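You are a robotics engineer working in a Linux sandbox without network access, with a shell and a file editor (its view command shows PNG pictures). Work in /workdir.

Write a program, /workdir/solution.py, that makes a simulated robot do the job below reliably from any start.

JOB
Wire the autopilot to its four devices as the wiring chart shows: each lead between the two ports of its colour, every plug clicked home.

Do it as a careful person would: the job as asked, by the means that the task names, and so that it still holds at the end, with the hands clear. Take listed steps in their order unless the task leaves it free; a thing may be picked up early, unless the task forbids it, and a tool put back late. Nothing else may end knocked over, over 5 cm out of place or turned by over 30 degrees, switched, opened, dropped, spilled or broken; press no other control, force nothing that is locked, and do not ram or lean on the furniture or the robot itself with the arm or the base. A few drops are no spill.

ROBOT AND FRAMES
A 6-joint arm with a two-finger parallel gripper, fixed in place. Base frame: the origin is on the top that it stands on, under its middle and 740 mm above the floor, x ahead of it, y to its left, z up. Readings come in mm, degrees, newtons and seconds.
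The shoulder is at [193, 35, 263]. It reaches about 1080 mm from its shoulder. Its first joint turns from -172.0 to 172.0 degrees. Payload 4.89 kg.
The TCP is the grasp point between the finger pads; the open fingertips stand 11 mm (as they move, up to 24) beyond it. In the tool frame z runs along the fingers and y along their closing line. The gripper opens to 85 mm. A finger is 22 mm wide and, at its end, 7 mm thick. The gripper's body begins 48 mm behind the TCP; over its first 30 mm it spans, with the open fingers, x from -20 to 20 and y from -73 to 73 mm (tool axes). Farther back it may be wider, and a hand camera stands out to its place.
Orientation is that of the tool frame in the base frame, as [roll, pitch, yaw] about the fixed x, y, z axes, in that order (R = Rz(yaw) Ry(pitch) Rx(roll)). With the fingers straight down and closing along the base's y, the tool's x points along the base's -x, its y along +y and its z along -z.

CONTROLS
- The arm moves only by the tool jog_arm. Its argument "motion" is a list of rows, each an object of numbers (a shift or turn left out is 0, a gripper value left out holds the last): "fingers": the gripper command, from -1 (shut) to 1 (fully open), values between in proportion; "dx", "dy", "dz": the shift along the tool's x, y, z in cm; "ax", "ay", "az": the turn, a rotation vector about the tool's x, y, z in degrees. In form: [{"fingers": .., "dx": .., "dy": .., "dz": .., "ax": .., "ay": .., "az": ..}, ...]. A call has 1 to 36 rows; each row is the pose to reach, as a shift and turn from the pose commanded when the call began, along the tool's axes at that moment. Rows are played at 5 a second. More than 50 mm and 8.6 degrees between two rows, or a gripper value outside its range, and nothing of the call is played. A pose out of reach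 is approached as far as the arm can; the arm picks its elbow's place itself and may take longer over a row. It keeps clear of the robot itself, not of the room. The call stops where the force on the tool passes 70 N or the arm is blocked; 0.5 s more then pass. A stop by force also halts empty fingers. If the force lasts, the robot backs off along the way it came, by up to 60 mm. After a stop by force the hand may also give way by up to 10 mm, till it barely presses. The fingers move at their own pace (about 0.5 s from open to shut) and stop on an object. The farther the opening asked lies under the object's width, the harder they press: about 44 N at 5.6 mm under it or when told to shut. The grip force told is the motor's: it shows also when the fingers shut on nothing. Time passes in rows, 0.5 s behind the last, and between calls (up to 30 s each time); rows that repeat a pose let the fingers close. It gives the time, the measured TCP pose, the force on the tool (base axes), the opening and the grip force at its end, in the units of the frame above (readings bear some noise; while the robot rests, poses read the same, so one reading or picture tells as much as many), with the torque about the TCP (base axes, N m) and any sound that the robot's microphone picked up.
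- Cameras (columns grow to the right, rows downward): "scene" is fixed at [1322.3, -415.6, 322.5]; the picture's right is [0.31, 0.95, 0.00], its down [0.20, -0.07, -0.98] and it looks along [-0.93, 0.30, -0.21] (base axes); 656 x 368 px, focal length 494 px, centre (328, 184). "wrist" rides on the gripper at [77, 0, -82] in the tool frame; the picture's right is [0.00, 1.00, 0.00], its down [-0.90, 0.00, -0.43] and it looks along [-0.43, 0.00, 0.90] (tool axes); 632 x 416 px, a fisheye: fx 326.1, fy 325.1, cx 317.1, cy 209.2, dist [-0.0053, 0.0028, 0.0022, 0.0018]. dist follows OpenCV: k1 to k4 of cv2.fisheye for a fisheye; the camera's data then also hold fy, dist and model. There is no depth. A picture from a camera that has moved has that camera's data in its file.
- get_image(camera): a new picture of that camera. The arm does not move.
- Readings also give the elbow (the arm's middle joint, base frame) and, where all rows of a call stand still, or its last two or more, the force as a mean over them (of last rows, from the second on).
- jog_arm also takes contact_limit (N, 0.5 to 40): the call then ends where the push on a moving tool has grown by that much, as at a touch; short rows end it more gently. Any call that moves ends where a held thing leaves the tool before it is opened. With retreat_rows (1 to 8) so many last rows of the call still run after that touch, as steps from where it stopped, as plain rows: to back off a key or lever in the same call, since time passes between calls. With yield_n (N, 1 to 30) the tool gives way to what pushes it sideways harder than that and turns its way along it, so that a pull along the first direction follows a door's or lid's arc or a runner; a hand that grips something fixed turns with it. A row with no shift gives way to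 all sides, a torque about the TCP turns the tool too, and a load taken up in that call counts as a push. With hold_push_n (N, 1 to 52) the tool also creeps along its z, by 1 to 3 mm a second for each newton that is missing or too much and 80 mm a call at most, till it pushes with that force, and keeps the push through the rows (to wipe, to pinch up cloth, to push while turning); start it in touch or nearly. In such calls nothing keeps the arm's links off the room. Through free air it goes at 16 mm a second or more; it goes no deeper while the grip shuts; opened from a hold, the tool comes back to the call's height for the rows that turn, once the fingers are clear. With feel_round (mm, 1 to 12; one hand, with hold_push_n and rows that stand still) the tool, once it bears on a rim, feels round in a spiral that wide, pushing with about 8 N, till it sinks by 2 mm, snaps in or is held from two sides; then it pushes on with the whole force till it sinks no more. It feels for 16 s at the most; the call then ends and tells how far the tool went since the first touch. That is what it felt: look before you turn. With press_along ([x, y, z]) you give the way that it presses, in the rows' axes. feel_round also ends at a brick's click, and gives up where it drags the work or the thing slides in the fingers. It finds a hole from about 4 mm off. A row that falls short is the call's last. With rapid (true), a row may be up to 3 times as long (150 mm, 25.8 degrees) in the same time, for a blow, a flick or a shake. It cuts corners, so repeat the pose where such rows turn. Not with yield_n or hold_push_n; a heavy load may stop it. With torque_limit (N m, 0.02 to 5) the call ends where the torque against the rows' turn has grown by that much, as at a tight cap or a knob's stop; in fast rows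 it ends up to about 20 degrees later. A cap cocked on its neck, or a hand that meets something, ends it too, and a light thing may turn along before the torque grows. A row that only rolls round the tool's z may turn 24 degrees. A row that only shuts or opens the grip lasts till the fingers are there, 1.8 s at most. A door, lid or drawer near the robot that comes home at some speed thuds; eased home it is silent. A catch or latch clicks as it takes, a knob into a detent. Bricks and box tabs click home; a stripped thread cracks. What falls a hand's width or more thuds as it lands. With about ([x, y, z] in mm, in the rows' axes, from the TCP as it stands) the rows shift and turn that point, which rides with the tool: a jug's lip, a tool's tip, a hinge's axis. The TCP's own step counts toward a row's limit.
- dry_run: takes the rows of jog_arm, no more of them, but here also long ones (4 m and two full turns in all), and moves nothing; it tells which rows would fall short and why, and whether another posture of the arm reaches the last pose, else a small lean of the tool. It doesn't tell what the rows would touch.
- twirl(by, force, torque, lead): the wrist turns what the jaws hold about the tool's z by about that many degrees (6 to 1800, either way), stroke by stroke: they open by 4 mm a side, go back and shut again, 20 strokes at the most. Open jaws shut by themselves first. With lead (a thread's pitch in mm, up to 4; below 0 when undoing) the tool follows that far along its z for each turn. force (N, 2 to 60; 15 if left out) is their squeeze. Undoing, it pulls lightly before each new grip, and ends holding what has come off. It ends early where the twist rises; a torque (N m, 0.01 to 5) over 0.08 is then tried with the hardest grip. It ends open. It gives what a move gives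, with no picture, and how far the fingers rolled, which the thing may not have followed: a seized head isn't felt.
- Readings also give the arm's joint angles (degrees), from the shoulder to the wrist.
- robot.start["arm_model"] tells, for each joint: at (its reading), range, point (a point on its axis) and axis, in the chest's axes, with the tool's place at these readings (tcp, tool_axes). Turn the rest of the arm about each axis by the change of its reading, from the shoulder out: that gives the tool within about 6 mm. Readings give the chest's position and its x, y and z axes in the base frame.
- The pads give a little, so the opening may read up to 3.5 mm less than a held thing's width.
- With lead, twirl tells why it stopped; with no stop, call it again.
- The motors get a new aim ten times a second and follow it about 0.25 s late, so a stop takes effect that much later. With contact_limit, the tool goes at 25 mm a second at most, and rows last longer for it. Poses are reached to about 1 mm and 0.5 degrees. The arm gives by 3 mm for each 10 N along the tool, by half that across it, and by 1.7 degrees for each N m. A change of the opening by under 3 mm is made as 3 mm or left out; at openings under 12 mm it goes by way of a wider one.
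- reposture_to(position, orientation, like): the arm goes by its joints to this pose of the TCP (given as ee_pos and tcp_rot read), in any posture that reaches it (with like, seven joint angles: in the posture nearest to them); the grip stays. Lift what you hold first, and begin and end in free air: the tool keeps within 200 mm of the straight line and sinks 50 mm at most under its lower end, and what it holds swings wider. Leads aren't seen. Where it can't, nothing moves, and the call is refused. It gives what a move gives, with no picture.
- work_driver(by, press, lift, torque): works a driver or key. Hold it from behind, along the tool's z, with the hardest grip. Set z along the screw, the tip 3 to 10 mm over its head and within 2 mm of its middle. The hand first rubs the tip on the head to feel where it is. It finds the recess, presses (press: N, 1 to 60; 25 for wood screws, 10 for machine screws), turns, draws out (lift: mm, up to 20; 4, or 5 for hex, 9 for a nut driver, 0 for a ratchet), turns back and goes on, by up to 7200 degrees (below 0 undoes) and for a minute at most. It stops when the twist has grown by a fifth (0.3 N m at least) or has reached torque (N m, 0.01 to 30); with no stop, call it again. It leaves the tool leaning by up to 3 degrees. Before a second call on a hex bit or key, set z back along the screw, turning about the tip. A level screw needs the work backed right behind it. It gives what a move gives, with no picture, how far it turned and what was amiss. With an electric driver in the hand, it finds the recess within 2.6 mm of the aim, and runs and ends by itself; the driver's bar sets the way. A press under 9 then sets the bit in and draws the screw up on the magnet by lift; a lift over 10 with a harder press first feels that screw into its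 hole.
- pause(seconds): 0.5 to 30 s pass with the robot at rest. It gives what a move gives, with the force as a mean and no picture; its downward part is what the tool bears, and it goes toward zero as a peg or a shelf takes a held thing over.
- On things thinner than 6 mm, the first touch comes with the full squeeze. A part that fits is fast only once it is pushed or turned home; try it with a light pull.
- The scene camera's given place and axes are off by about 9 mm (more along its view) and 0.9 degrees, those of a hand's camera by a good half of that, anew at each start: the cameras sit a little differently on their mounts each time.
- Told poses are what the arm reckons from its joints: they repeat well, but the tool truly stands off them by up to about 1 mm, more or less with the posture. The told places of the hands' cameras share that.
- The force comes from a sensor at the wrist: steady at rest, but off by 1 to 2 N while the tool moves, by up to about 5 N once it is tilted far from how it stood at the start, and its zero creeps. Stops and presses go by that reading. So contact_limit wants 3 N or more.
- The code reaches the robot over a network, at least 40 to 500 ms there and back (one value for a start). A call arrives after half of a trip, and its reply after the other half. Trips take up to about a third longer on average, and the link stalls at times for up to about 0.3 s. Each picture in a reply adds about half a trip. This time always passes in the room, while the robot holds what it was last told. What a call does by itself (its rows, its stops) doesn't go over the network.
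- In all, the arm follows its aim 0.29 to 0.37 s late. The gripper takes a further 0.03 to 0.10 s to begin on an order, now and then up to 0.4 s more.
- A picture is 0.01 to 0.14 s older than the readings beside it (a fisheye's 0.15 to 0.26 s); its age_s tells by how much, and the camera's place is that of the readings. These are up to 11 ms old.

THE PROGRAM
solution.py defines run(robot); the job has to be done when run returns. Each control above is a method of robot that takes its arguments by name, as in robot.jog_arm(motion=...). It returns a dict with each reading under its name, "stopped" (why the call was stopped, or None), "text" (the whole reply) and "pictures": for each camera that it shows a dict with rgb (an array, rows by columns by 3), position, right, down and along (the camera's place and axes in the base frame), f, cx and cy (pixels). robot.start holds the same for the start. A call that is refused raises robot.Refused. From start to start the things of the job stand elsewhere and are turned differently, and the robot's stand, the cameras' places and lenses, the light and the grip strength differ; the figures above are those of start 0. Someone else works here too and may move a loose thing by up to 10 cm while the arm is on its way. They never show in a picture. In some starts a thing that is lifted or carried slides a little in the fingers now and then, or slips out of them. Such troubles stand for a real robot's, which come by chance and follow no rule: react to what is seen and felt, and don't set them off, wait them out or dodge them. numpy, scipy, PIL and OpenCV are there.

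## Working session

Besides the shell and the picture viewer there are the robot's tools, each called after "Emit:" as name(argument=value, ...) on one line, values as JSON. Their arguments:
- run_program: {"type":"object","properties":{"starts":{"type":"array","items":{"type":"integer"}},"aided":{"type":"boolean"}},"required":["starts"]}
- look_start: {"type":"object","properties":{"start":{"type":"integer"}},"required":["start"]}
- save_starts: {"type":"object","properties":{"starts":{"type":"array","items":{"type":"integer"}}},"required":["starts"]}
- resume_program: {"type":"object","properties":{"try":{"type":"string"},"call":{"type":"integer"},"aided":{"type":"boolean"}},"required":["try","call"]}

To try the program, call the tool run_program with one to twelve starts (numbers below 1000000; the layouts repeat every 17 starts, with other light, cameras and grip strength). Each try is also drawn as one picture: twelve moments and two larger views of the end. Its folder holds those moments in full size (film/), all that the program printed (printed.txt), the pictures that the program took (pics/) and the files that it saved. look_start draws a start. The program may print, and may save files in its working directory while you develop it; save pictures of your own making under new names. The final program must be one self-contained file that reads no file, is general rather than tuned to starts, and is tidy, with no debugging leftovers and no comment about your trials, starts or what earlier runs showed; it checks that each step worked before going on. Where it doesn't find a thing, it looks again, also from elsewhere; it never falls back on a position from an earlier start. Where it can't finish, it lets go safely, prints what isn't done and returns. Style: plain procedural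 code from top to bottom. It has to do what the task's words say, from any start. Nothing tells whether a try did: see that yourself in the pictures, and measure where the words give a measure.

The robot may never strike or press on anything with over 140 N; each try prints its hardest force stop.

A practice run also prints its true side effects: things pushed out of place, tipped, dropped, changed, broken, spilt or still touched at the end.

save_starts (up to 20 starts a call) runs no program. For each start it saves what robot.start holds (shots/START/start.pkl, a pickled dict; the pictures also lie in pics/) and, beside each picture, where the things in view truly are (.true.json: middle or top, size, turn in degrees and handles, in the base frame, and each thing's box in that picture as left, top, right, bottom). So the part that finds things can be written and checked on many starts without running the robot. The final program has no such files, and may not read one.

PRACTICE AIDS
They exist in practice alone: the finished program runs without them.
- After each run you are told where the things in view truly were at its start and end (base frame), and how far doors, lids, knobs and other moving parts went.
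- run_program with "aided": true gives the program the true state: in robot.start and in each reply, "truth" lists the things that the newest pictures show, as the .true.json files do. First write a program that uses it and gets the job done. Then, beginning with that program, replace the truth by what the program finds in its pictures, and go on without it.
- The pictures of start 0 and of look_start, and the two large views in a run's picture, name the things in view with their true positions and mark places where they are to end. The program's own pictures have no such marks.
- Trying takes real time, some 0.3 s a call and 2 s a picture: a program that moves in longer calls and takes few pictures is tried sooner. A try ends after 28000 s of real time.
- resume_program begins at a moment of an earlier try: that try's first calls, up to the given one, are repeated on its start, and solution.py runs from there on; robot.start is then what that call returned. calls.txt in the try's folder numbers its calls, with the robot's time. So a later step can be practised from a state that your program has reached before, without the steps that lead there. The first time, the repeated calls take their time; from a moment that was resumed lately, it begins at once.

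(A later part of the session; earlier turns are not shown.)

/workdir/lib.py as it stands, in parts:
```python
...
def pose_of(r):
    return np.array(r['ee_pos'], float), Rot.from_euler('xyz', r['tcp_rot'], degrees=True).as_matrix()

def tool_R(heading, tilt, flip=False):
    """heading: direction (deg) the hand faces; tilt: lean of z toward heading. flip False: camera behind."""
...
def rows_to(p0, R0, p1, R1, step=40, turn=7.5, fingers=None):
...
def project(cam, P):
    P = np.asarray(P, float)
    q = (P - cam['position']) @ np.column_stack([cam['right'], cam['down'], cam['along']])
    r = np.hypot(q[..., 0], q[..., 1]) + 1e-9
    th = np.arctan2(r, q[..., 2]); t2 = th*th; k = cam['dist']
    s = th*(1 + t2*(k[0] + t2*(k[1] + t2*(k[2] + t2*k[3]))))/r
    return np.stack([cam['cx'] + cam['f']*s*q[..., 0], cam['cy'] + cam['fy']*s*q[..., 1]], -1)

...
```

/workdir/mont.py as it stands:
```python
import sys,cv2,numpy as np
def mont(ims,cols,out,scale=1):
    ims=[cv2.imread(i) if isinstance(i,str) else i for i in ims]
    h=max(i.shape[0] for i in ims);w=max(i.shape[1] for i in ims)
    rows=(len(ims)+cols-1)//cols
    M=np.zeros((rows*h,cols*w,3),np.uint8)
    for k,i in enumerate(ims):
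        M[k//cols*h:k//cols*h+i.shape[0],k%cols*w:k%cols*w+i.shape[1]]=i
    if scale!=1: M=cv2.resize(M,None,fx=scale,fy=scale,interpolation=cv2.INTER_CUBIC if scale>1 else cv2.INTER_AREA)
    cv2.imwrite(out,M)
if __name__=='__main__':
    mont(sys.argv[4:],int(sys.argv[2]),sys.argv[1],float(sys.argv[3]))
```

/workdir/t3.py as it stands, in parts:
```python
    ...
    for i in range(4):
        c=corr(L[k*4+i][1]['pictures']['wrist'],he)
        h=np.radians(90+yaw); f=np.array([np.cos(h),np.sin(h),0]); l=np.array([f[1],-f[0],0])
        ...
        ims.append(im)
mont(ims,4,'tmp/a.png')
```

Emit:
run_program(starts=[9,10,11,12,13,14,15,16], aided=true)

```text
start 9: the program ran to its end; ended at 18 s after 11 calls; force stops 0; side effects: none; picture: runs/008_start9/film.png
truly, at the start (base frame, mm): yellow lead middle [525.0, -206.0, 5.0]; yellow plug middle [490.0, -103.0, 7.0], turned 3.0 degrees; yellow plug middle [547.0, -98.0, 9.0], turned 3.0 degrees; blue lead middle [378.0, -288.0, 2.0]; blue plug middle [293.0, -222.0, 6.0], turned 36.0 degrees; blue plug middle [341.0, -187.0, 6.0], turned 36.0 degrees; green lead middle [711.0, -268.0, 3.0]; green plug middle [740.0, -162.0, 7.0], turned -31.0 degrees; green plug middle [791.0, -193.0, 7.0], turned -31.0 degrees; red lead middle [570.0, -167.0, 3.0]; red plug middle [590.0, -62.0, 7.0], turned -27.0 degrees; red plug middle [644.0, -87.0, 7.0], turned -25.0 degrees
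truly, at the end (base frame, mm): yellow lead middle [525.0, -206.0, 5.0]; yellow plug middle [490.0, -103.0, 7.0], turned 3.0 degrees; yellow plug middle [547.0, -98.0, 9.0], turned 3.0 degrees; blue lead middle [378.0, -288.0, 2.0]; blue plug middle [293.0, -222.0, 6.0], turned 36.0 degrees; blue plug middle [341.0, -187.0, 6.0], turned 36.0 degrees; green lead middle [711.0, -268.0, 3.0]; green plug middle [740.0, -162.0, 7.0], turned -31.0 degrees; green plug middle [791.0, -193.0, 7.0], turned -31.0 degrees; red lead middle [570.0, -167.0, 3.0]; red plug middle [590.0, -62.0, 7.0], turned -27.0 degrees; red plug middle [644.0, -87.0, 7.0], turned -25.0 degrees; wiring chart middle [538.0, 202.0, 133.0], turned -18.0 degrees

start 10: the program ran to its end; ended at 13 s after 11 calls; force stops 0; side effects: none; picture: runs/008_start10/film.png
truly, at the start (base frame, mm): yellow lead middle [358.0, -168.0, 3.0]; yellow plug middle [368.0, -59.0, 7.0], turned -21.0 degrees; yellow plug middle [424.0, -80.0, 7.0], turned -21.0 degrees; blue lead middle [282.0, -189.0, 4.0]; blue plug middle [253.0, -83.0, 6.0], turned -2.0 degrees; blue plug middle [314.0, -87.0, 6.0], turned 1.0 degrees; green lead middle [722.0, -283.0, 2.0]; green plug middle [721.0, -173.0, 7.0], turned -15.0 degrees; green plug middle [778.0, -188.0, 7.0], turned -15.0 degrees; red lead middle [552.0, -176.0, 3.0]; red plug middle [512.0, -75.0, 7.0], turned 6.0 degrees; red plug middle [571.0, -69.0, 7.0], turned 6.0 degrees
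truly, at the end (base frame, mm): yellow lead middle [358.0, -168.0, 3.0]; yellow plug middle [368.0, -59.0, 7.0], turned -21.0 degrees; yellow plug middle [424.0, -80.0, 7.0], turned -21.0 degrees; blue lead middle [282.0, -189.0, 4.0]; blue plug middle [253.0, -83.0, 6.0], turned -2.0 degrees; blue plug middle [314.0, -87.0, 6.0], turned 1.0 degrees; green lead middle [722.0, -283.0, 2.0]; green plug middle [721.0, -173.0, 7.0], turned -15.0 degrees; green plug middle [778.0, -188.0, 7.0], turned -15.0 degrees; red lead middle [552.0, -176.0, 3.0]; red plug middle [512.0, -75.0, 7.0], turned 6.0 degrees; red plug middle [571.0, -69.0, 7.0], turned 6.0 degrees; wiring chart middle [422.0, 193.0, 133.0], turned -8.0 degrees

start 11: the program ran to its end; ended at 16 s after 11 calls; force stops 0; side effects: none; picture: runs/008_start11/film.png
truly, at the start (base frame, mm): yellow lead middle [444.0, -233.0, 3.0]; yellow plug middle [465.0, -126.0, 7.0], turned -27.0 degrees; yellow plug middle [519.0, -153.0, 7.0], turned -27.0 degrees; blue lead middle [285.0, -205.0, 3.0]; blue plug middle [318.0, -103.0, 6.0], turned -34.0 degrees; blue plug middle [368.0, -136.0, 6.0], turned -34.0 degrees; green lead middle [735.0, -202.0, 4.0]; green plug middle [696.0, -98.0, 6.0], turned 8.0 degrees; green plug middle [754.0, -94.0, 7.0], turned 4.0 degrees; red lead middle [633.0, -176.0, 3.0]; red plug middle [591.0, -77.0, 7.0], turned 6.0 degrees; red plug middle [650.0, -70.0, 7.0], turned 7.0 degrees; wiring chart middle [451.0, 173.0, 133.0], turned 1.0 degrees
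truly, at the end (base frame, mm): yellow lead middle [444.0, -233.0, 3.0]; yellow plug middle [465.0, -126.0, 7.0], turned -27.0 degrees; yellow plug middle [519.0, -153.0, 7.0], turned -27.0 degrees; blue lead middle [285.0, -205.0, 3.0]; blue plug middle [318.0, -103.0, 6.0], turned -34.0 degrees; blue plug middle [368.0, -136.0, 6.0], turned -34.0 degrees; green lead middle [735.0, -202.0, 4.0]; green plug middle [696.0, -98.0, 6.0], turned 8.0 degrees; green plug middle [754.0, -94.0, 7.0], turned 4.0 degrees; red lead middle [633.0, -176.0, 3.0]; red plug middle [591.0, -77.0, 7.0], turned 6.0 degrees; red plug middle [650.0, -70.0, 7.0], turned 7.0 degrees; wiring chart middle [451.0, 173.0, 133.0], turned 1.0 degrees

start 12: the program ran to its end; ended at 18 s after 11 calls; force stops 0; side effects: none; picture: runs/008_start12/film.png
truly, at the start (base frame, mm): yellow lead middle [529.0, -266.0, 3.0]; yellow plug middle [470.0, -173.0, 7.0], turned 17.0 degrees; yellow plug middle [528.0, -156.0, 7.0], turned 17.0 degrees; blue lead middle [319.0, -208.0, 3.0]; blue plug middle [256.0, -120.0, 6.0], turned 19.0 degrees; blue plug middle [313.0, -100.0, 6.0], turned 20.0 degrees; green lead middle [781.0, -229.0, 3.0]; green plug middle [780.0, -118.0, 7.0], turned -15.0 degrees; green plug middle [838.0, -134.0, 7.0], turned -15.0 degrees; red lead middle [630.0, -216.0, 3.0]; red plug middle [615.0, -109.0, 7.0], turned -8.0 degrees; red plug middle [675.0, -117.0, 7.0], turned -8.0 degrees
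truly, at the end (base frame, mm): yellow lead middle [529.0, -266.0, 3.0]; yellow plug middle [470.0, -173.0, 7.0], turned 17.0 degrees; yellow plug middle [528.0, -156.0, 7.0], turned 17.0 degrees; blue lead middle [319.0, -208.0, 3.0]; blue plug middle [256.0, -120.0, 6.0], turned 19.0 degrees; blue plug middle [313.0, -100.0, 6.0], turned 20.0 degrees; green lead middle [781.0, -229.0, 3.0]; green plug middle [780.0, -118.0, 7.0], turned -15.0 degrees; green plug middle [838.0, -134.0, 7.0], turned -15.0 degrees; red lead middle [630.0, -216.0, 3.0]; red plug middle [615.0, -109.0, 7.0], turned -8.0 degrees; red plug middle [675.0, -117.0, 7.0], turned -8.0 degrees

start 13: the program ran to its end; ended at 15 s after 11 calls; force stops 0; side effects: none; picture: runs/008_start13/film.png
truly, at the start (base frame, mm): yellow lead middle [517.0, -225.0, 3.0]; yellow plug middle [500.0, -117.0, 7.0], turned -7.0 degrees; yellow plug middle [560.0, -125.0, 7.0], turned -7.0 degrees; blue lead middle [249.0, -249.0, 3.0]; blue plug middle [279.0, -145.0, 6.0], turned -33.0 degrees; blue plug middle [330.0, -178.0, 6.0], turned -33.0 degrees; green lead middle [737.0, -244.0, 4.0]; green plug middle [748.0, -135.0, 6.0], turned -18.0 degrees; green plug middle [803.0, -155.0, 7.0], turned -22.0 degrees; red lead middle [653.0, -227.0, 4.0]; red plug middle [632.0, -116.0, 7.0], turned -2.0 degrees; red plug middle [696.0, -130.0, 7.0], turned -9.0 degrees
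truly, at the end (base frame, mm): yellow lead middle [517.0, -225.0, 3.0]; yellow plug middle [500.0, -117.0, 7.0], turned -7.0 degrees; yellow plug middle [560.0, -125.0, 7.0], turned -7.0 degrees; blue lead middle [249.0, -249.0, 3.0]; blue plug middle [279.0, -145.0, 6.0], turned -33.0 degrees; blue plug middle [330.0, -178.0, 6.0], turned -33.0 degrees; green lead middle [737.0, -244.0, 4.0]; green plug middle [748.0, -135.0, 6.0], turned -18.0 degrees; green plug middle [803.0, -155.0, 7.0], turned -22.0 degrees; red lead middle [653.0, -227.0, 4.0]; red plug middle [632.0, -116.0, 7.0], turned -2.0 degrees; red plug middle [696.0, -130.0, 7.0], turned -9.0 degrees; wiring chart middle [490.0, 174.0, 133.0], turned 5.0 degrees

start 14: the program ran to its end; ended at 14 s after 11 calls; force stops 0; side effects: none; picture: runs/008_start14/film.png
truly, at the start (base frame, mm): yellow lead middle [521.0, -255.0, 3.0]; yellow plug middle [451.0, -171.0, 7.0], turned 24.0 degrees; yellow plug middle [506.0, -146.0, 7.0], turned 24.0 degrees; blue lead middle [283.0, -263.0, 3.0]; blue plug middle [316.0, -160.0, 6.0], turned -34.0 degrees; blue plug middle [366.0, -194.0, 6.0], turned -34.0 degrees; green lead middle [832.0, -278.0, 3.0]; green plug middle [787.0, -178.0, 7.0], turned 9.0 degrees; green plug middle [846.0, -168.0, 7.0], turned 9.0 degrees; red lead middle [681.0, -205.0, 3.0]; red plug middle [646.0, -103.0, 7.0], turned 3.0 degrees; red plug middle [706.0, -100.0, 7.0], turned 3.0 degrees
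truly, at the end (base frame, mm): yellow lead middle [521.0, -255.0, 3.0]; yellow plug middle [451.0, -171.0, 7.0], turned 24.0 degrees; yellow plug middle [506.0, -146.0, 7.0], turned 24.0 degrees; blue lead middle [283.0, -263.0, 3.0]; blue plug middle [316.0, -160.0, 6.0], turned -34.0 degrees; blue plug middle [366.0, -194.0, 6.0], turned -34.0 degrees; green lead middle [832.0, -278.0, 3.0]; green plug middle [787.0, -178.0, 7.0], turned 9.0 degrees; green plug middle [846.0, -168.0, 7.0], turned 9.0 degrees; red lead middle [681.0, -205.0, 3.0]; red plug middle [646.0, -103.0, 7.0], turned 3.0 degrees; red plug middle [706.0, -100.0, 7.0], turned 3.0 degrees; wiring chart middle [581.0, 219.0, 133.0], turned -1.0 degrees

start 15: the program ran to its end; ended at 14 s after 11 calls; force stops 0; side effects: none; picture: runs/008_start15/film.png
truly, at the start (base frame, mm): yellow lead middle [507.0, -236.0, 4.0]; yellow plug middle [464.0, -129.0, 7.0], turned 11.0 degrees; yellow plug middle [537.0, -132.0, 7.0], turned 1.0 degrees; blue lead middle [269.0, -326.0, 3.0]; blue plug middle [287.0, -220.0, 6.0], turned -26.0 degrees; blue plug middle [341.0, -246.0, 6.0], turned -26.0 degrees; green lead middle [784.0, -240.0, 3.0]; green plug middle [751.0, -135.0, 7.0], turned 2.0 degrees; green plug middle [811.0, -133.0, 7.0], turned 2.0 degrees; red lead middle [596.0, -215.0, 3.0]; red plug middle [627.0, -111.0, 7.0], turned -33.0 degrees; red plug middle [677.0, -144.0, 7.0], turned -33.0 degrees; wiring chart middle [558.0, 149.0, 133.0], turned -19.0 degrees
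truly, at the end (base frame, mm): yellow lead middle [507.0, -236.0, 4.0]; yellow plug middle [464.0, -129.0, 7.0], turned 11.0 degrees; yellow plug middle [537.0, -132.0, 7.0], turned 1.0 degrees; blue lead middle [269.0, -326.0, 3.0]; blue plug middle [287.0, -220.0, 6.0], turned -26.0 degrees; blue plug middle [341.0, -246.0, 6.0], turned -26.0 degrees; green lead middle [784.0, -240.0, 3.0]; green plug middle [751.0, -135.0, 7.0], turned 2.0 degrees; green plug middle [811.0, -133.0, 7.0], turned 2.0 degrees; red lead middle [596.0, -215.0, 3.0]; red plug middle [627.0, -111.0, 7.0], turned -33.0 degrees; red plug middle [677.0, -144.0, 7.0], turned -33.0 degrees; wiring chart middle [558.0, 149.0, 133.0], turned -19.0 degrees

start 16: the program ran to its end; ended at 17 s after 11 calls; force stops 0; side effects: none; picture: runs/008_start16/film.png
truly, at the start (base frame, mm): yellow lead middle [398.0, -224.0, 3.0]; yellow plug middle [324.0, -142.0, 7.0], turned 26.0 degrees; yellow plug middle [378.0, -116.0, 7.0], turned 26.0 degrees; blue lead middle [222.0, -212.0, 3.0]; blue plug middle [168.0, -119.0, 6.0], turned 14.0 degrees; blue plug middle [226.0, -104.0, 6.0], turned 14.0 degrees; green lead middle [682.0, -212.0, 3.0]; green plug middle [700.0, -104.0, 7.0], turned -25.0 degrees; green plug middle [755.0, -129.0, 7.0], turned -25.0 degrees; red lead middle [552.0, -243.0, 3.0]; red plug middle [575.0, -137.0, 7.0], turned -28.0 degrees; red plug middle [628.0, -166.0, 7.0], turned -28.0 degrees
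truly, at the end (base frame, mm): yellow lead middle [398.0, -224.0, 3.0]; yellow plug middle [324.0, -142.0, 7.0], turned 26.0 degrees; yellow plug middle [378.0, -116.0, 7.0], turned 26.0 degrees; blue lead middle [222.0, -212.0, 3.0]; blue plug middle [168.0, -119.0, 6.0], turned 14.0 degrees; blue plug middle [226.0, -104.0, 6.0], turned 14.0 degrees; green lead middle [682.0, -212.0, 3.0]; green plug middle [700.0, -104.0, 7.0], turned -25.0 degrees; green plug middle [755.0, -129.0, 7.0], turned -25.0 degrees; red lead middle [552.0, -243.0, 3.0]; red plug middle [575.0, -137.0, 7.0], turned -28.0 degrees; red plug middle [628.0, -166.0, 7.0], turned -28.0 degrees; wiring chart middle [496.0, 164.0, 133.0], turned 5.0 degrees
```

```bash
cd /workdir; cat runs/00[78]_start*/printed.txt | head; cat > t4.py <<'E'
from lib import *
from mont import mont
import glob
ims=[]
for s in range(17):
    L=pickle.load(open(glob.glob(f'runs/00[78]_start{s}/log.pkl')[0],'rb'))
    im=L[2][1]['pictures']['wrist']['rgb'][...,::-1].copy(); cv2.putText(im,str(s),(40,40),0,1,(255,0,255),2); ims.append(im)
mont(ims,3,'tmp/a.png')
E
python3 t4.py
```

```text
(no output)
```

View /workdir/tmp/a.png

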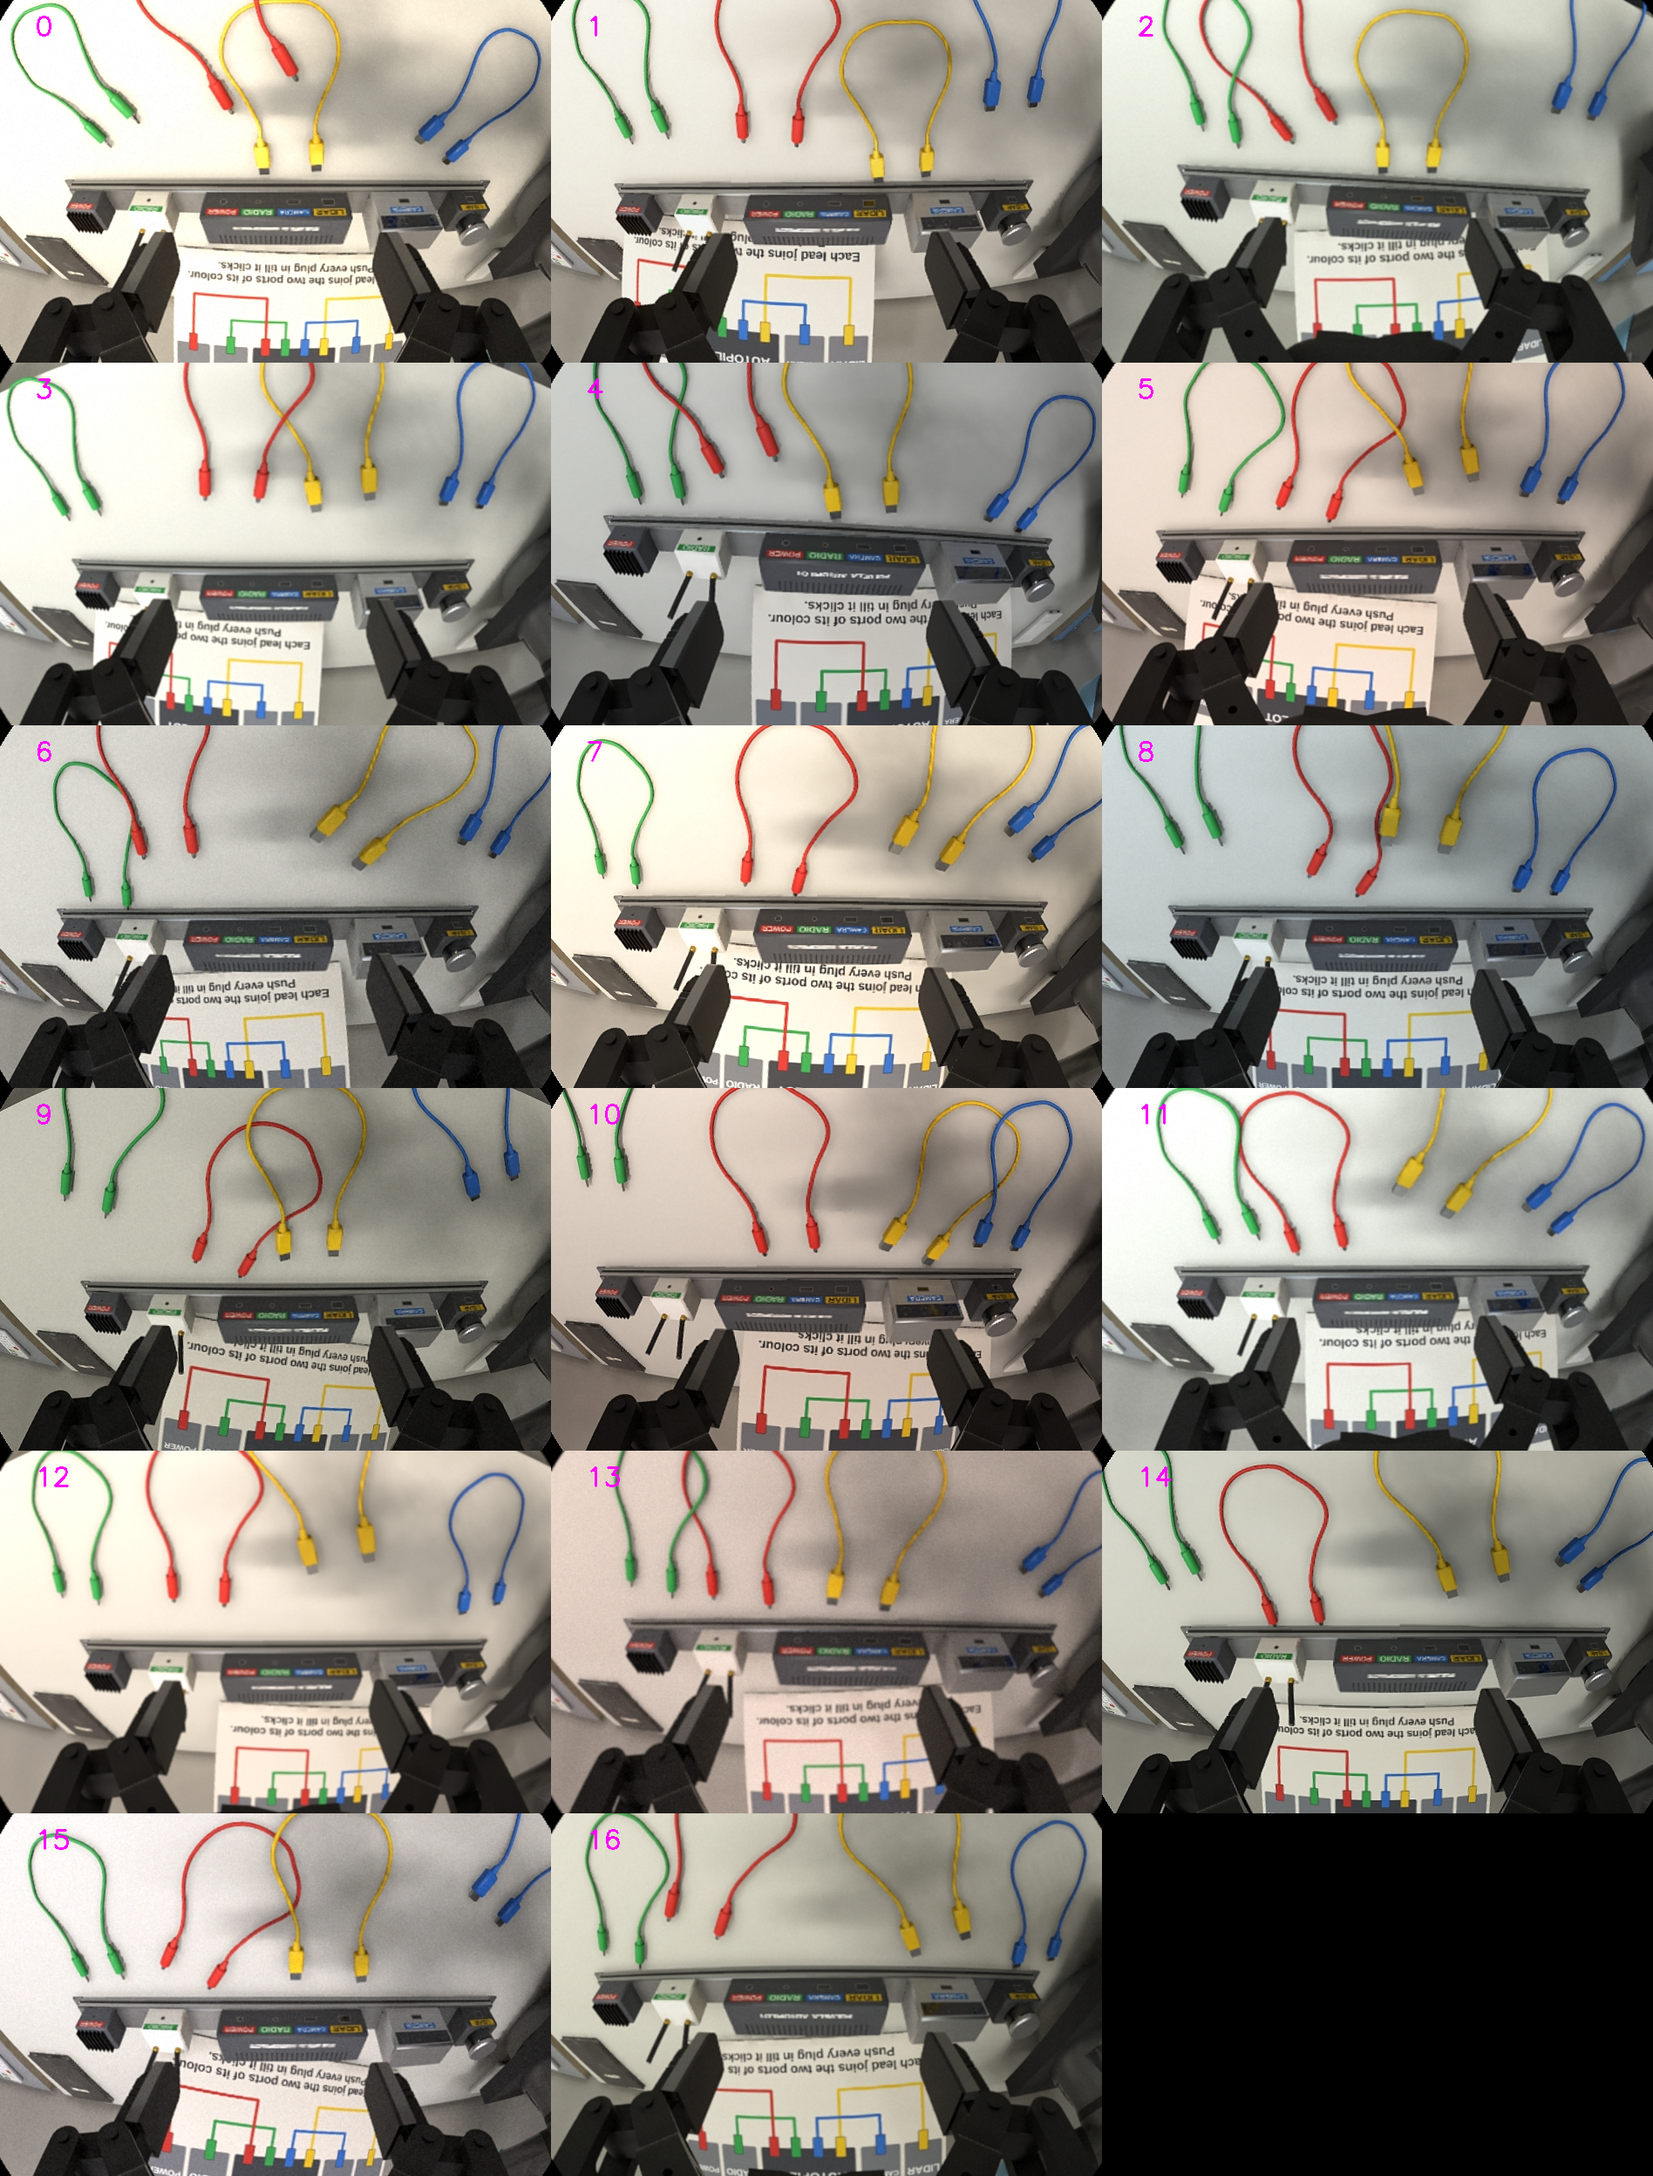

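```bash
cd /workdir; cat > t5.py <<'E'
from lib import *
import glob,time
from scipy.optimize import minimize
from scipy.ndimage import map_coordinates
def tints(rgb):
    r,g,b=np.moveaxis(rgb.astype(np.float32),-1,0); m=np.maximum(np.maximum(r,g),b)+15
    return dict(red=(r-np.maximum(g,b))/m,yellow=(np.minimum(r,g)-b)/m,green=(g-np.maximum(r,b))/m,blue=(b-np.maximum(r,g))/m)
LAB=[('yellow',-260,44,54.3),('blue',-155,44,54.3),('yellow',-60,36,55.8),('blue',-20,36,55.8),('green',20,36,55.8),('red',60,36,55.8),('green',155,44,54.3),('red',260,44,54.3)]
out={}
for s in range(17):
    L=pickle.load(open(glob.glob(f'runs/00[78]_start{s}/log.pkl')[0],'rb'))
    C=[l[1]['pictures']['wrist'] for l in L[2:]]
    T=[{k:cv2.GaussianBlur(np.clip(v-0.15,0,0.3),(0,0),2) for k,v in tints(c['rgb']).items()} for c in C]
    def score(X):
        X=np.atleast_2d(X); u=np.stack([np.cos(np.radians(X[:,2])),np.sin(np.radians(X[:,2]))],-1); sc=0
        for col,a,w,z in LAB:
            for d in(-.35,0,.35):
                P=np.c_[X[:,:2]+u*(a+d*w),np.full(len(X),z)]
                for c,t in zip(C,T):
                    q=project(c,P); sc=sc+map_coordinates(t[col],[q[:,1],q[:,0]],order=1)
        return sc
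    p=np.array([t['centre'] for t in L[0][0]['truth'] if 'plug' in t['name']]).mean(0)
    y0=-41 if p[1]<-300 else 0
    G=np.stack(np.meshgrid(p[0]+np.arange(-100,180,8),p[1]+np.arange(0,200,6),y0+np.arange(-6,7,1.5)),-1).reshape(-1,3)
    x=G[score(G).argmax()]
    r=minimize(lambda x:-score(x)[0],x,method='Nelder-Mead',options=dict(initial_simplex=x+np.r_[[[0,0,0]],np.diag([4,4,1])]))
    u=np.array([np.cos(np.radians(r.x[2])),np.sin(np.radians(r.x[2]))])
    print(s,r.x.round(1),round(-r.fun,1),'lidar',(r.x[:2]-260*u).round(),'power',(r.x[:2]+260*u).round()); out[s]=r.x
pickle.dump(out,open('tmp/rigs.pkl','wb'))
E
python3 t5.py
```

```text
0 [543.8 -27.5   0. ] 14.1 lidar [284. -28.] power [804. -27.]
1 [ 5.357e+02 -2.560e+01  4.000e-01] 14.0 lidar [276. -27.] power [796. -24.]
2 [ 430.8 -339.3  -45.3] 9.8 lidar [ 248. -154.] power [ 614. -524.]
3 [ 5.438e+02 -2.500e+01  3.000e-01] 13.7 lidar [284. -26.] power [804. -24.]
4 [ 434.  -330.9  -44.9] 13.2 lidar [ 250. -147.] power [ 618. -515.]
5 [ 5.427e+02 -3.430e+01  1.000e-01] 11.4 lidar [283. -35.] power [803. -34.]
6 [544.8 -24.9   0.7] 14.6 lidar [285. -28.] power [805. -22.]
7 [538.3 -70.1  -1. ] 14.4 lidar [278. -65.] power [798. -75.]
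8 [539.1 -71.2  -0.7] 13.8 lidar [279. -68.] power [799. -74.]
9 [ 5.449e+02 -2.520e+01  1.000e-01] 15.3 lidar [285. -26.] power [805. -25.]
10 [ 5.346e+02 -2.000e+01 -3.000e-01] 14.2 lidar [275. -19.] power [795. -21.]
11 [ 5.40e+02 -2.79e+01  4.00e-01] 9.9 lidar [280. -30.] power [800. -26.]
12 [ 5.435e+02 -2.560e+01  5.000e-01] 12.2 lidar [284. -28.] power [803. -23.]
13 [ 5.443e+02 -7.310e+01 -2.000e-01] 12.8 lidar [284. -72.] power [804. -74.]
14 [ 5.431e+02 -7.770e+01 -1.000e-01] 14.1 lidar [283. -77.] power [803. -78.]
15 [ 5.403e+02 -6.650e+01 -2.000e-01] 14.0 lidar [280. -66.] power [800. -67.]
16 [ 4.946e+02 -8.700e+01  3.000e-01] 12.1 lidar [235. -88.] power [755. -86.]
```

```bash
cd /workdir; cat > explore6.py <<'E'
def run(robot):
    p0, R0 = pose_of(robot.start)
    R = tool_R(90, 15)
    r = robot.jog_arm(motion=rows_to(p0, R0, [450, -200, 200], R))
    p0, R0 = pose_of(r)
    def row(p, R):
        return rows_to(p0, R0, p, R, step=1e5, turn=1e5)[0]
    first = True
    for tilt in (0, 15, 25, 35, 45):
        for h, y, z in ((90, -40, 38), (90, -100, 38), (90, -160, 4), (90, -220, 4), (60, -130, 4), (120, -130, 4)):
            R = tool_R(h, tilt)
            xs = np.arange(400, 60, -10)
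            rows = [row(np.array([x, y, z]) - 24*R[:, 2], R) for x in xs]
            r = robot.dry_run(motion=rows)
            if first: print(r); first = False
            print(tilt, h, y, z, r['text'][:420].replace('\n', ' | '))
E
cat lib.py explore6.py > solution.py
```

```text
(no output)
```

Emit:
run_program(starts=[0])

```text
start 0: the program ran to its end; ended at 20 s after 31 calls; force stops 0; side effects: none; picture: runs/009_start0/film.png
truly, at the start (base frame, mm): yellow lead middle [534.0, -171.0, 3.0]; yellow plug middle [495.0, -69.0, 7.0], turned 5.0 degrees; yellow plug middle [555.0, -63.0, 7.0], turned 4.0 degrees; blue lead middle [286.0, -183.0, 3.0]; blue plug middle [313.0, -79.0, 6.0], turned -31.0 degrees; blue plug middle [364.0, -109.0, 6.0], turned -31.0 degrees; green lead middle [784.0, -212.0, 3.0]; green plug middle [703.0, -137.0, 7.0], turned 31.0 degrees; green plug middle [754.0, -105.0, 7.0], turned 31.0 degrees; red lead middle [608.0, -254.0, 3.0]; red plug middle [531.0, -177.0, 7.0], turned 28.0 degrees; red plug middle [592.0, -142.0, 7.0], turned 23.0 degrees
truly, at the end (base frame, mm): yellow lead middle [534.0, -171.0, 3.0]; yellow plug middle [495.0, -69.0, 7.0], turned 5.0 degrees; yellow plug middle [555.0, -63.0, 7.0], turned 4.0 degrees; blue lead middle [286.0, -183.0, 3.0]; blue plug middle [313.0, -79.0, 6.0], turned -31.0 degrees; blue plug middle [364.0, -109.0, 6.0], turned -31.0 degrees; green lead middle [784.0, -212.0, 3.0]; green plug middle [703.0, -137.0, 7.0], turned 31.0 degrees; green plug middle [754.0, -105.0, 7.0], turned 31.0 degrees; red lead middle [608.0, -254.0, 3.0]; red plug middle [531.0, -177.0, 7.0], turned 28.0 degrees; red plug middle [592.0, -142.0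, 7.0], turned 23.0 degrees
 26, 27, 28, 29, 30, 31, 32, 33, 34 (row 19: the arm would meet the robot's body; short by 6.0 mm and 0.0 degrees; no clear posture reaches the last pose from here; it does with the tool turned by [30.0, 0.0, 0.0] degrees about the base axes)
35 90 -220 4 would fall short: row 19, 20, 21, 22, 23, 24, 25, 26, 27, 28, 29, 30, 31, 32, 33, 34 (row 19: joint 6 at its end (1 is at the shoulder); short by 8.0 mm and 0.0 degrees; another posture of the arm reaches the last pose)
35 60 -130 4 would fall short: row 17, 18, 19, 20, 21, 22, 23, 24, 25, 26, 27, 28, 29, 30, 31, 32, 33, 34 (row 17: the arm would meet the robot's body; short by 9.0 mm and 0.0 degrees; no clear posture reaches the last pose from here)
35 120 -130 4 would fall short: row 9, 10, 11, 12, 13, 14, 15, 16, 17, 18, 19, 20, 21, 22, 23, 24, 25, 26, 27, 28, 29, 30, 31, 32, 33, 34 (row 9: joint 6 at its end (1 is at the shoulder); short by 11.0 mm and 0.0 degrees; no clear posture reaches the last pose from here)
45 90 -40 38 would fall short: row 19, 20, 21, 22, 23, 24, 25, 26, 27, 28, 29, 30, 31, 32, 33, 34 (row 19: the arm would meet the robot's body; short by 8.0 mm and 0.0 degrees; no clear posture reaches the last pose from here)
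45 90 -100 38 would fall short: row 19, 20, 21, 22, 23, 24, 25, 26, 27, 28, 29, 30, 31, 32, 33, 34 (row 19: the arm would meet the robot's body; short by 7.0 mm and 0.0 degrees; no clear posture reaches the last pose from here)
45 90 -160 4 would fall short: row 19, 20, 21, 22, 23, 24, 25, 26, 27, 28, 29, 30, 31, 32, 33, 34 (row 19: joint 6 at its end (1 is at the shoulder); short by 10.0 mm and 1.0 degrees; no clear posture reaches the last pose from here; it does with the tool turned by [15.0, 0.0, 0.0] degrees about the base axes)
45 90 -220 4 would fall short: row 19, 20, 21, 22, 23, 24, 25, 26, 27, 28, 29, 30, 31, 32, 33, 34 (row 19: joint 6 at its end (1 is at the shoulder); short by 12.0 mm and 1.0 degrees; another posture of the arm reaches the last pose)
45 60 -130 4 would fall short: row 16, 17, 18, 19, 20, 21, 22, 23, 24, 25, 26, 27, 28, 29, 30, 31, 32, 33, 34 (row 16: the arm would meet the robot's body; short by 6.0 mm and 0.0 degrees; no clear posture reaches the last pose from here)
45 120 -130 4 would fall short: row 8, 9, 10, 11, 12, 13, 14, 15, 16, 17, 18, 19, 20, 21, 22, 23, 24, 25, 26, 27, 28, 29, 30, 31, 32, 33, 34 (row 8: joint 6 at its end (1 is at the shoulder); short by 11.0 mm and 1.0 degrees; no clear posture reaches the last pose from here)
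```

```bash
cd /workdir; cat runs/009_start0/printed.txt | cut -c1-700
```

```text
{'stopped': None, 'text': "would fall short: row 9, 10, 11, 12, 13, 14, 15, 16, 17, 18, 19, 20, 21, 22, 23, 24, 25, 26, 27, 28, 29, 30, 31, 32, 33, 34 (row 9: the arm would meet the robot's body; short by 13.0 mm and 0.0 degrees; no clear posture reaches the last pose from here)", 'would fall short': "row 9, 10, 11, 12, 13, 14, 15, 16, 17, 18, 19, 20, 21, 22, 23, 24, 25, 26, 27, 28, 29, 30, 31, 32, 33, 34 (row 9: the arm would meet the robot's body; short by 13.0 mm and 0.0 degrees; no clear posture reaches the last pose from here)", 'pictures': {}}
0 90 -40 38 would fall short: row 9, 10, 11, 12, 13, 14, 15, 16, 17, 18, 19, 20, 21, 22, 23, 24, 25, 26, 27, 28, 29, 30, 31, 32, 33, 34 (row 9: the arm would meet the robot's body; short by 13.0 mm and 0.0 degrees; no clear posture reaches the last pose from here)
0 90 -100 38 would fall short: row 10, 11, 12, 13, 14, 15, 16, 17, 18, 19, 20, 21, 22, 23, 24, 25, 26, 27, 28, 29, 30, 31, 32, 33, 34 (row 10: the arm would meet the robot's body; short by 8.0 mm and 0.0 degrees; no clear posture reaches the last pose from here)
0 90 -160 4 would fall short: row 12, 13, 14, 15, 16, 17, 18, 19, 20, 21, 22, 23, 24, 25, 26, 27, 28, 29, 30, 31, 32, 33, 34 (row 12: the arm would meet the robot's body; short by 4.0 mm and 0.0 degrees; no clear posture reaches the last pose from here)
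0 90 -220 4 would fall short: row 18, 19, 20, 21, 22, 23, 24, 25, 26, 27, 28, 29, 30, 31, 32, 33, 34 (row 18: the arm would meet the robot's body; short by 8.0 mm and 0.0 degrees; no clear posture reaches the last pose from here; it does with the tool turned by [21.0, 21.0, 0.0] degrees about the base axes)
0 60 -130 4 would fall short: row 11, 12, 13, 14, 15, 16, 17, 18, 19, 20, 21, 22, 23, 24, 25, 26, 27, 28, 29, 30, 31, 32, 33, 34 (row 11: the arm would meet the robot's body; short by 12.0 mm and 0.0 degrees; no clear posture reaches the last pose from here)
0 120 -130 4 would fall short: row 11, 12, 13, 14, 15, 16, 17, 18, 19, 20, 21, 22, 23, 24, 25, 26, 27, 28, 29, 30, 31, 32, 33, 34 (row 11: joint 6 at its end (1 is at the shoulder); short by 12.0 mm and 0.0 degrees; no clear posture reaches the last pose from here)
15 90 -40 38 would fall short: row 11, 12, 13, 14, 15, 16, 17, 18, 19, 20, 21, 22, 23, 24, 25, 26, 27, 28, 29, 30, 31, 32, 33, 34 (row 11: the arm would meet the robot's body; short by 12.0 mm and 0.0 degrees; no clear posture reaches the last pose from here)
15 90 -100 38 would fall short: row 14, 15, 16, 17, 18, 19, 20, 21, 22, 23, 24, 25, 26, 27, 28, 29, 30, 31, 32, 33, 34 (row 14: the arm would meet the robot's body; short by 5.0 mm and 0.0 degrees; no clear posture reaches the last pose from here)
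15 90 -160 4 would fall short: row 19, 20, 21, 22, 23, 24, 25, 26, 27, 28, 29, 30, 31, 32, 33, 34 (row 19: the arm would meet the robot's body; short by 8.0 mm and 0.0 degrees; no clear posture reaches the last pose from here)
15 90 -220 4 would fall short: row 20, 21, 22, 23, 24, 25, 26, 27, 28, 29, 30, 31, 32, 33, 34 (row 20: joint 6 at its end (1 is at the shoulder); short by 7.0 mm and 0.0 degrees; no clear posture reaches the last pose from here; it does with the tool turned by [0.0, 14.0, 4.0] degrees about the base axes)
15 60 -130 4 would fall short: row 12, 13, 14, 15, 16, 17, 18, 19, 20, 21, 22, 23, 24, 25, 26, 27, 28, 29, 30, 31, 32, 33, 34 (row 12: the arm would meet the robot's body; short by 9.0 mm and 0.0 degrees; no clear posture reaches the last pose from here)
15 120 -130 4 would fall short: row 10, 11, 12, 13, 14, 15, 16, 17, 18, 19, 20, 21, 22, 23, 24, 25, 26, 27, 28, 29, 30, 31, 32, 33, 34 (row 10: joint 6 at its end (1 is at the shoulder); short by 8.0 mm and 0.0 degrees; no clear posture reaches the last pose from here)
25 90 -40 38 would fall short: row 13, 14, 15, 16, 17, 18, 19, 20, 21, 22, 23, 24, 25, 26, 27, 28, 29, 30, 31, 32, 33, 34 (row 13: the arm would meet the robot's body; short by 4.0 mm and 0.0 degrees; no clear posture reaches the last pose from here)
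25 90 -100 38 would fall short: row 19, 20, 21, 22, 23, 24, 25, 26, 27, 28, 29, 30, 31, 32, 33, 34 (row 19: the arm would meet the robot's body; short by 8.0 mm and 0.0 degrees; no clear posture reaches the last pose from here)
25 90 -160 4 would fall short: row 19, 20, 21, 22, 23, 24, 25, 26, 27, 28, 29, 30, 31, 32, 33, 34 (row 19: the arm would meet the robot's body; short by 8.0 mm and 0.0 degrees; no clear posture reaches the last pose from here)
25 90 -220 4 would fall short: row 20, 21, 22, 23, 24, 25, 26, 27, 28, 29, 30, 31, 32, 33, 34 (row 20: joint 6 at its end (1 is at the shoulder); short by 11.0 mm and 0.0 degrees; another posture of the arm reaches the last pose)
25 60 -130 4 would fall short: row 14, 15, 16, 17, 18, 19, 20, 21, 22, 23, 24, 25, 26, 27, 28, 29, 30, 31, 32, 33, 34 (row 14: the arm would meet the robot's body; short by 4.0 mm and 0.0 degrees; no clear posture reaches the last pose from here)
25 120 -130 4 would fall short: row 10, 11, 12, 13, 14, 15, 16, 17, 18, 19, 20, 21, 22, 23, 24, 25, 26, 27, 28, 29, 30, 31, 32, 33, 34 (row 10: joint 6 at its end (1 is at the shoulder); short by 12.0 mm and 1.0 degrees; no clear posture reaches the last pose from here)
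35 90 -40 38 would fall short: row 18, 19, 20, 21, 22, 23, 24, 25, 26, 27, 28, 29, 30, 31, 32, 33, 34 (row 18: the arm would meet the robot's body; short by 10.0 mm and 0.0 degrees; no clear posture reaches the last pose from here)
35 90 -100 38 would fall short: row 19, 20, 21, 22, 23, 24, 25, 26, 27, 28, 29, 30, 31, 32, 33, 34 (row 19: the arm would meet the robot's body; short by 8.0 mm and 0.0 degrees; no clear posture reaches the last pose from here)
35 90 -160 4 would fall short: row 19, 20, 21, 22, 23, 24, 25, 26, 27, 28, 29, 30, 31, 32, 33, 34 (row 19: the arm would meet the robot's body; short by 6.0 mm and 0.0 degrees; no clear posture reaches the last pose from here; it does with the tool turned by [30.0, 0.0, 0.0] degrees about the base axes)
35 90 -220 4 would fall short: row 19, 20, 21, 22, 23, 24, 25, 26, 27, 28, 29, 30, 31, 32, 33, 34 (row 19: joint 6 at its end (1 is at the shoulder); short by 8.0 mm and 0.0 degrees; another posture of the arm reaches the last pose)
35 60 -130 4 would fall short: row 17, 18, 19, 20, 21, 22, 23, 24, 25, 26, 27, 28, 29, 30, 31, 32, 33, 34 (row 17: the arm would meet the robot's body; short by 9.0 mm and 0.0 degrees; no clear posture reaches the last pose from here)
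35 120 -130 4 would fall short: row 9, 10, 11, 12, 13, 14, 15, 16, 17, 18, 19, 20, 21, 22, 23, 24, 25, 26, 27, 28, 29, 30, 31, 32, 33, 34 (row 9: joint 6 at its end (1 is at the shoulder); short by 11.0 mm and 0.0 degrees; no clear posture reaches the last pose from here)
45 90 -40 38 would fall short: row 19, 20, 21, 22, 23, 24, 25, 26, 27, 28, 29, 30, 31, 32, 33, 34 (row 19: the arm would meet the robot's body; short by 8.0 mm and 0.0 degrees; no clear posture reaches the last pose from here)
45 90 -100 38 would fall short: row 19, 20, 21, 22, 23, 24, 25, 26, 27, 28, 29, 30, 31, 32, 33, 34 (row 19: the arm would meet the robot's body; short by 7.0 mm and 0.0 degrees; no clear posture reaches the last pose from here)
45 90 -160 4 would fall short: row 19, 20, 21, 22, 23, 24, 25, 26, 27, 28, 29, 30, 31, 32, 33, 34 (row 19: joint 6 at its end (1 is at the shoulder); short by 10.0 mm and 1.0 degrees; no clear posture reaches the last pose from here; it does with the tool turned by [15.0, 0.0, 0.0] degrees about the base axes)
45 90 -220 4 would fall short: row 19, 20, 21, 22, 23, 24, 25, 26, 27, 28, 29, 30, 31, 32, 33, 34 (row 19: joint 6 at its end (1 is at the shoulder); short by 12.0 mm and 1.0 degrees; another posture of the arm reaches the last pose)
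45 60 -130 4 would fall short: row 16, 17, 18, 19, 20, 21, 22, 23, 24, 25, 26, 27, 28, 29, 30, 31, 32, 33, 34 (row 16: the arm would meet the robot's body; short by 6.0 mm and 0.0 degrees; no clear posture reaches the last pose from here)
45 120 -130 4 would fall short: row 8, 9, 10, 11, 12, 13, 14, 15, 16, 17, 18, 19, 20, 21, 22, 23, 24, 25, 26, 27, 28, 29, 30, 31, 32, 33, 34 (row 8: joint 6 at its end (1 is at the shoulder); short by 11.0 mm and 1.0 degrees; no clear posture reaches the last pose from here)
```

```bash
cd /workdir; cat > explore6.py <<'E'
def run(robot):
    p0, R0 = pose_of(robot.start)
    R = tool_R(90, 25, True)
    r = robot.jog_arm(motion=rows_to(p0, R0, [450, -200, 200], R))
    print(r['text'])
    p0, R0 = pose_of(r)
    def row(p, R):
        return rows_to(p0, R0, p, R, step=1e5, turn=1e5)[0]
    import re
    for tilt in (15, 25, 35, 45):
        for h, y, z in ((90, -40, 38), (90, -100, 38), (90, -160, 4), (90, -220, 4), (90,-280,4), (55, -80, 4), (125, -80, 4), (55, -150, 4), (125, -150, 4), (170,-150,4), (10,-150,4)):
            R = tool_R(h, tilt, True)
            xs = np.arange(400, 60, -10)
            rows = [row(np.array([x, y, z]) - 24*R[:, 2], R) for x in xs]
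            r = robot.dry_run(motion=rows)
            m = re.search(r'\(row (\d+): ([^;]*); short by ([\d.]+)', r['text'])
            print(tilt, h, y, z, (xs[int(m[1])-1]+float(m[3]), m[2][:25]) if m else r['text'])
E
cat lib.py explore6.py > solution.py
```

```text
(no output)
```

Emit:
run_program(starts=[0])

```text
start 0: the program ran to its end; ended at 28 s after 45 calls; force stops 0; side effects: none; picture: runs/010_start0/film.png
truly, at the start (base frame, mm): yellow lead middle [534.0, -171.0, 3.0]; yellow plug middle [495.0, -69.0, 7.0], turned 5.0 degrees; yellow plug middle [555.0, -63.0, 7.0], turned 4.0 degrees; blue lead middle [286.0, -183.0, 3.0]; blue plug middle [313.0, -79.0, 6.0], turned -31.0 degrees; blue plug middle [364.0, -109.0, 6.0], turned -31.0 degrees; green lead middle [784.0, -212.0, 3.0]; green plug middle [703.0, -137.0, 7.0], turned 31.0 degrees; green plug middle [754.0, -105.0, 7.0], turned 31.0 degrees; red lead middle [608.0, -254.0, 3.0]; red plug middle [531.0, -177.0, 7.0], turned 28.0 degrees; red plug middle [592.0, -142.0, 7.0], turned 23.0 degrees
truly, at the end (base frame, mm): yellow lead middle [534.0, -171.0, 3.0]; yellow plug middle [495.0, -69.0, 7.0], turned 5.0 degrees; yellow plug middle [555.0, -63.0, 7.0], turned 4.0 degrees; blue lead middle [286.0, -183.0, 3.0]; blue plug middle [313.0, -79.0, 6.0], turned -31.0 degrees; blue plug middle [364.0, -109.0, 6.0], turned -31.0 degrees; green lead middle [784.0, -212.0, 3.0]; green plug middle [703.0, -137.0, 7.0], turned 31.0 degrees; green plug middle [754.0, -105.0, 7.0], turned 31.0 degrees; red lead middle [608.0, -254.0, 3.0]; red plug middle [531.0, -177.0, 7.0], turned 28.0 degrees; red plug middle [592.0, -142.0, 7.0], turned 23.0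 degrees
5 90 -160 4 (np.float64(228.0), 'the arm would meet the ro')
15 90 -220 4 (np.float64(86.0), 'the arm would meet the ro')
15 90 -280 4 (np.float64(100.0), 'the arm would meet the ro')
15 55 -80 4 (np.float64(348.0), 'the arm would meet the ro')
15 125 -80 4 (np.float64(264.0), 'the arm would meet the ro')
15 55 -150 4 (np.float64(288.0), 'the arm would meet the ro')
15 125 -150 4 (np.float64(210.0), 'the arm would meet the ro')
15 170 -150 4 (np.float64(221.0), 'the arm would meet the ro')
15 10 -150 4 (np.float64(364.0), 'the arm would meet the ro')
25 90 -40 38 (np.float64(285.0), 'the arm would meet the ro')
25 90 -100 38 (np.float64(228.0), 'the arm would meet the ro')
25 90 -160 4 (np.float64(226.0), 'the arm would meet the ro')
25 90 -220 4 (np.float64(105.0), 'the arm would meet the ro')
25 90 -280 4 every row is in reach
25 55 -80 4 (np.float64(344.0), 'the arm would meet the ro')
25 125 -80 4 (np.float64(211.0), 'the arm would meet the ro')
25 55 -150 4 (np.float64(260.0), 'the arm would meet the ro')
25 125 -150 4 (np.float64(204.0), 'the arm would meet the ro')
25 170 -150 4 (np.float64(170.0), 'the arm would meet the ro')
25 10 -150 4 (np.float64(398.0), 'the arm would meet the ro')
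35 90 -40 38 (np.float64(241.0), 'the arm would meet the ro')
35 90 -100 38 (np.float64(228.0), 'the arm would meet the ro')
35 90 -160 4 (np.float64(226.0), 'the arm would meet the ro')
35 90 -220 4 (np.float64(76.0), 'the arm would meet the ro')
35 90 -280 4 every row is in reach
35 55 -80 4 (np.float64(331.0), 'the arm would meet the ro')
35 125 -80 4 (np.float64(195.0), 'the arm would meet the ro')
35 55 -150 4 (np.float64(251.0), 'the arm would meet the ro')
35 125 -150 4 (np.float64(194.0), 'the arm would meet the ro')
35 170 -150 4 (np.float64(133.0), 'the arm would meet the ro')
35 10 -150 4 (np.float64(421.0), 'the arm would meet the ro')
45 90 -40 38 (np.float64(228.0), 'the arm would meet the ro')
45 90 -100 38 (np.float64(228.0), 'the arm would meet the ro')
45 90 -160 4 (np.float64(225.0), 'the arm would meet the ro')
45 90 -220 4 every row is in reach
45 90 -280 4 every row is in reach
45 55 -80 4 (np.float64(294.0), 'the arm would meet the ro')
45 125 -80 4 (np.float64(185.0), 'the arm would meet the ro')
45 55 -150 4 (np.float64(259.0), 'the arm would meet the ro')
45 125 -150 4 (np.float64(163.0), 'the arm would meet the ro')
45 170 -150 4 (np.float64(119.0), 'the arm would meet the ro')
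45 10 -150 4 (np.float64(431.0), 'the arm would meet the ro')
```

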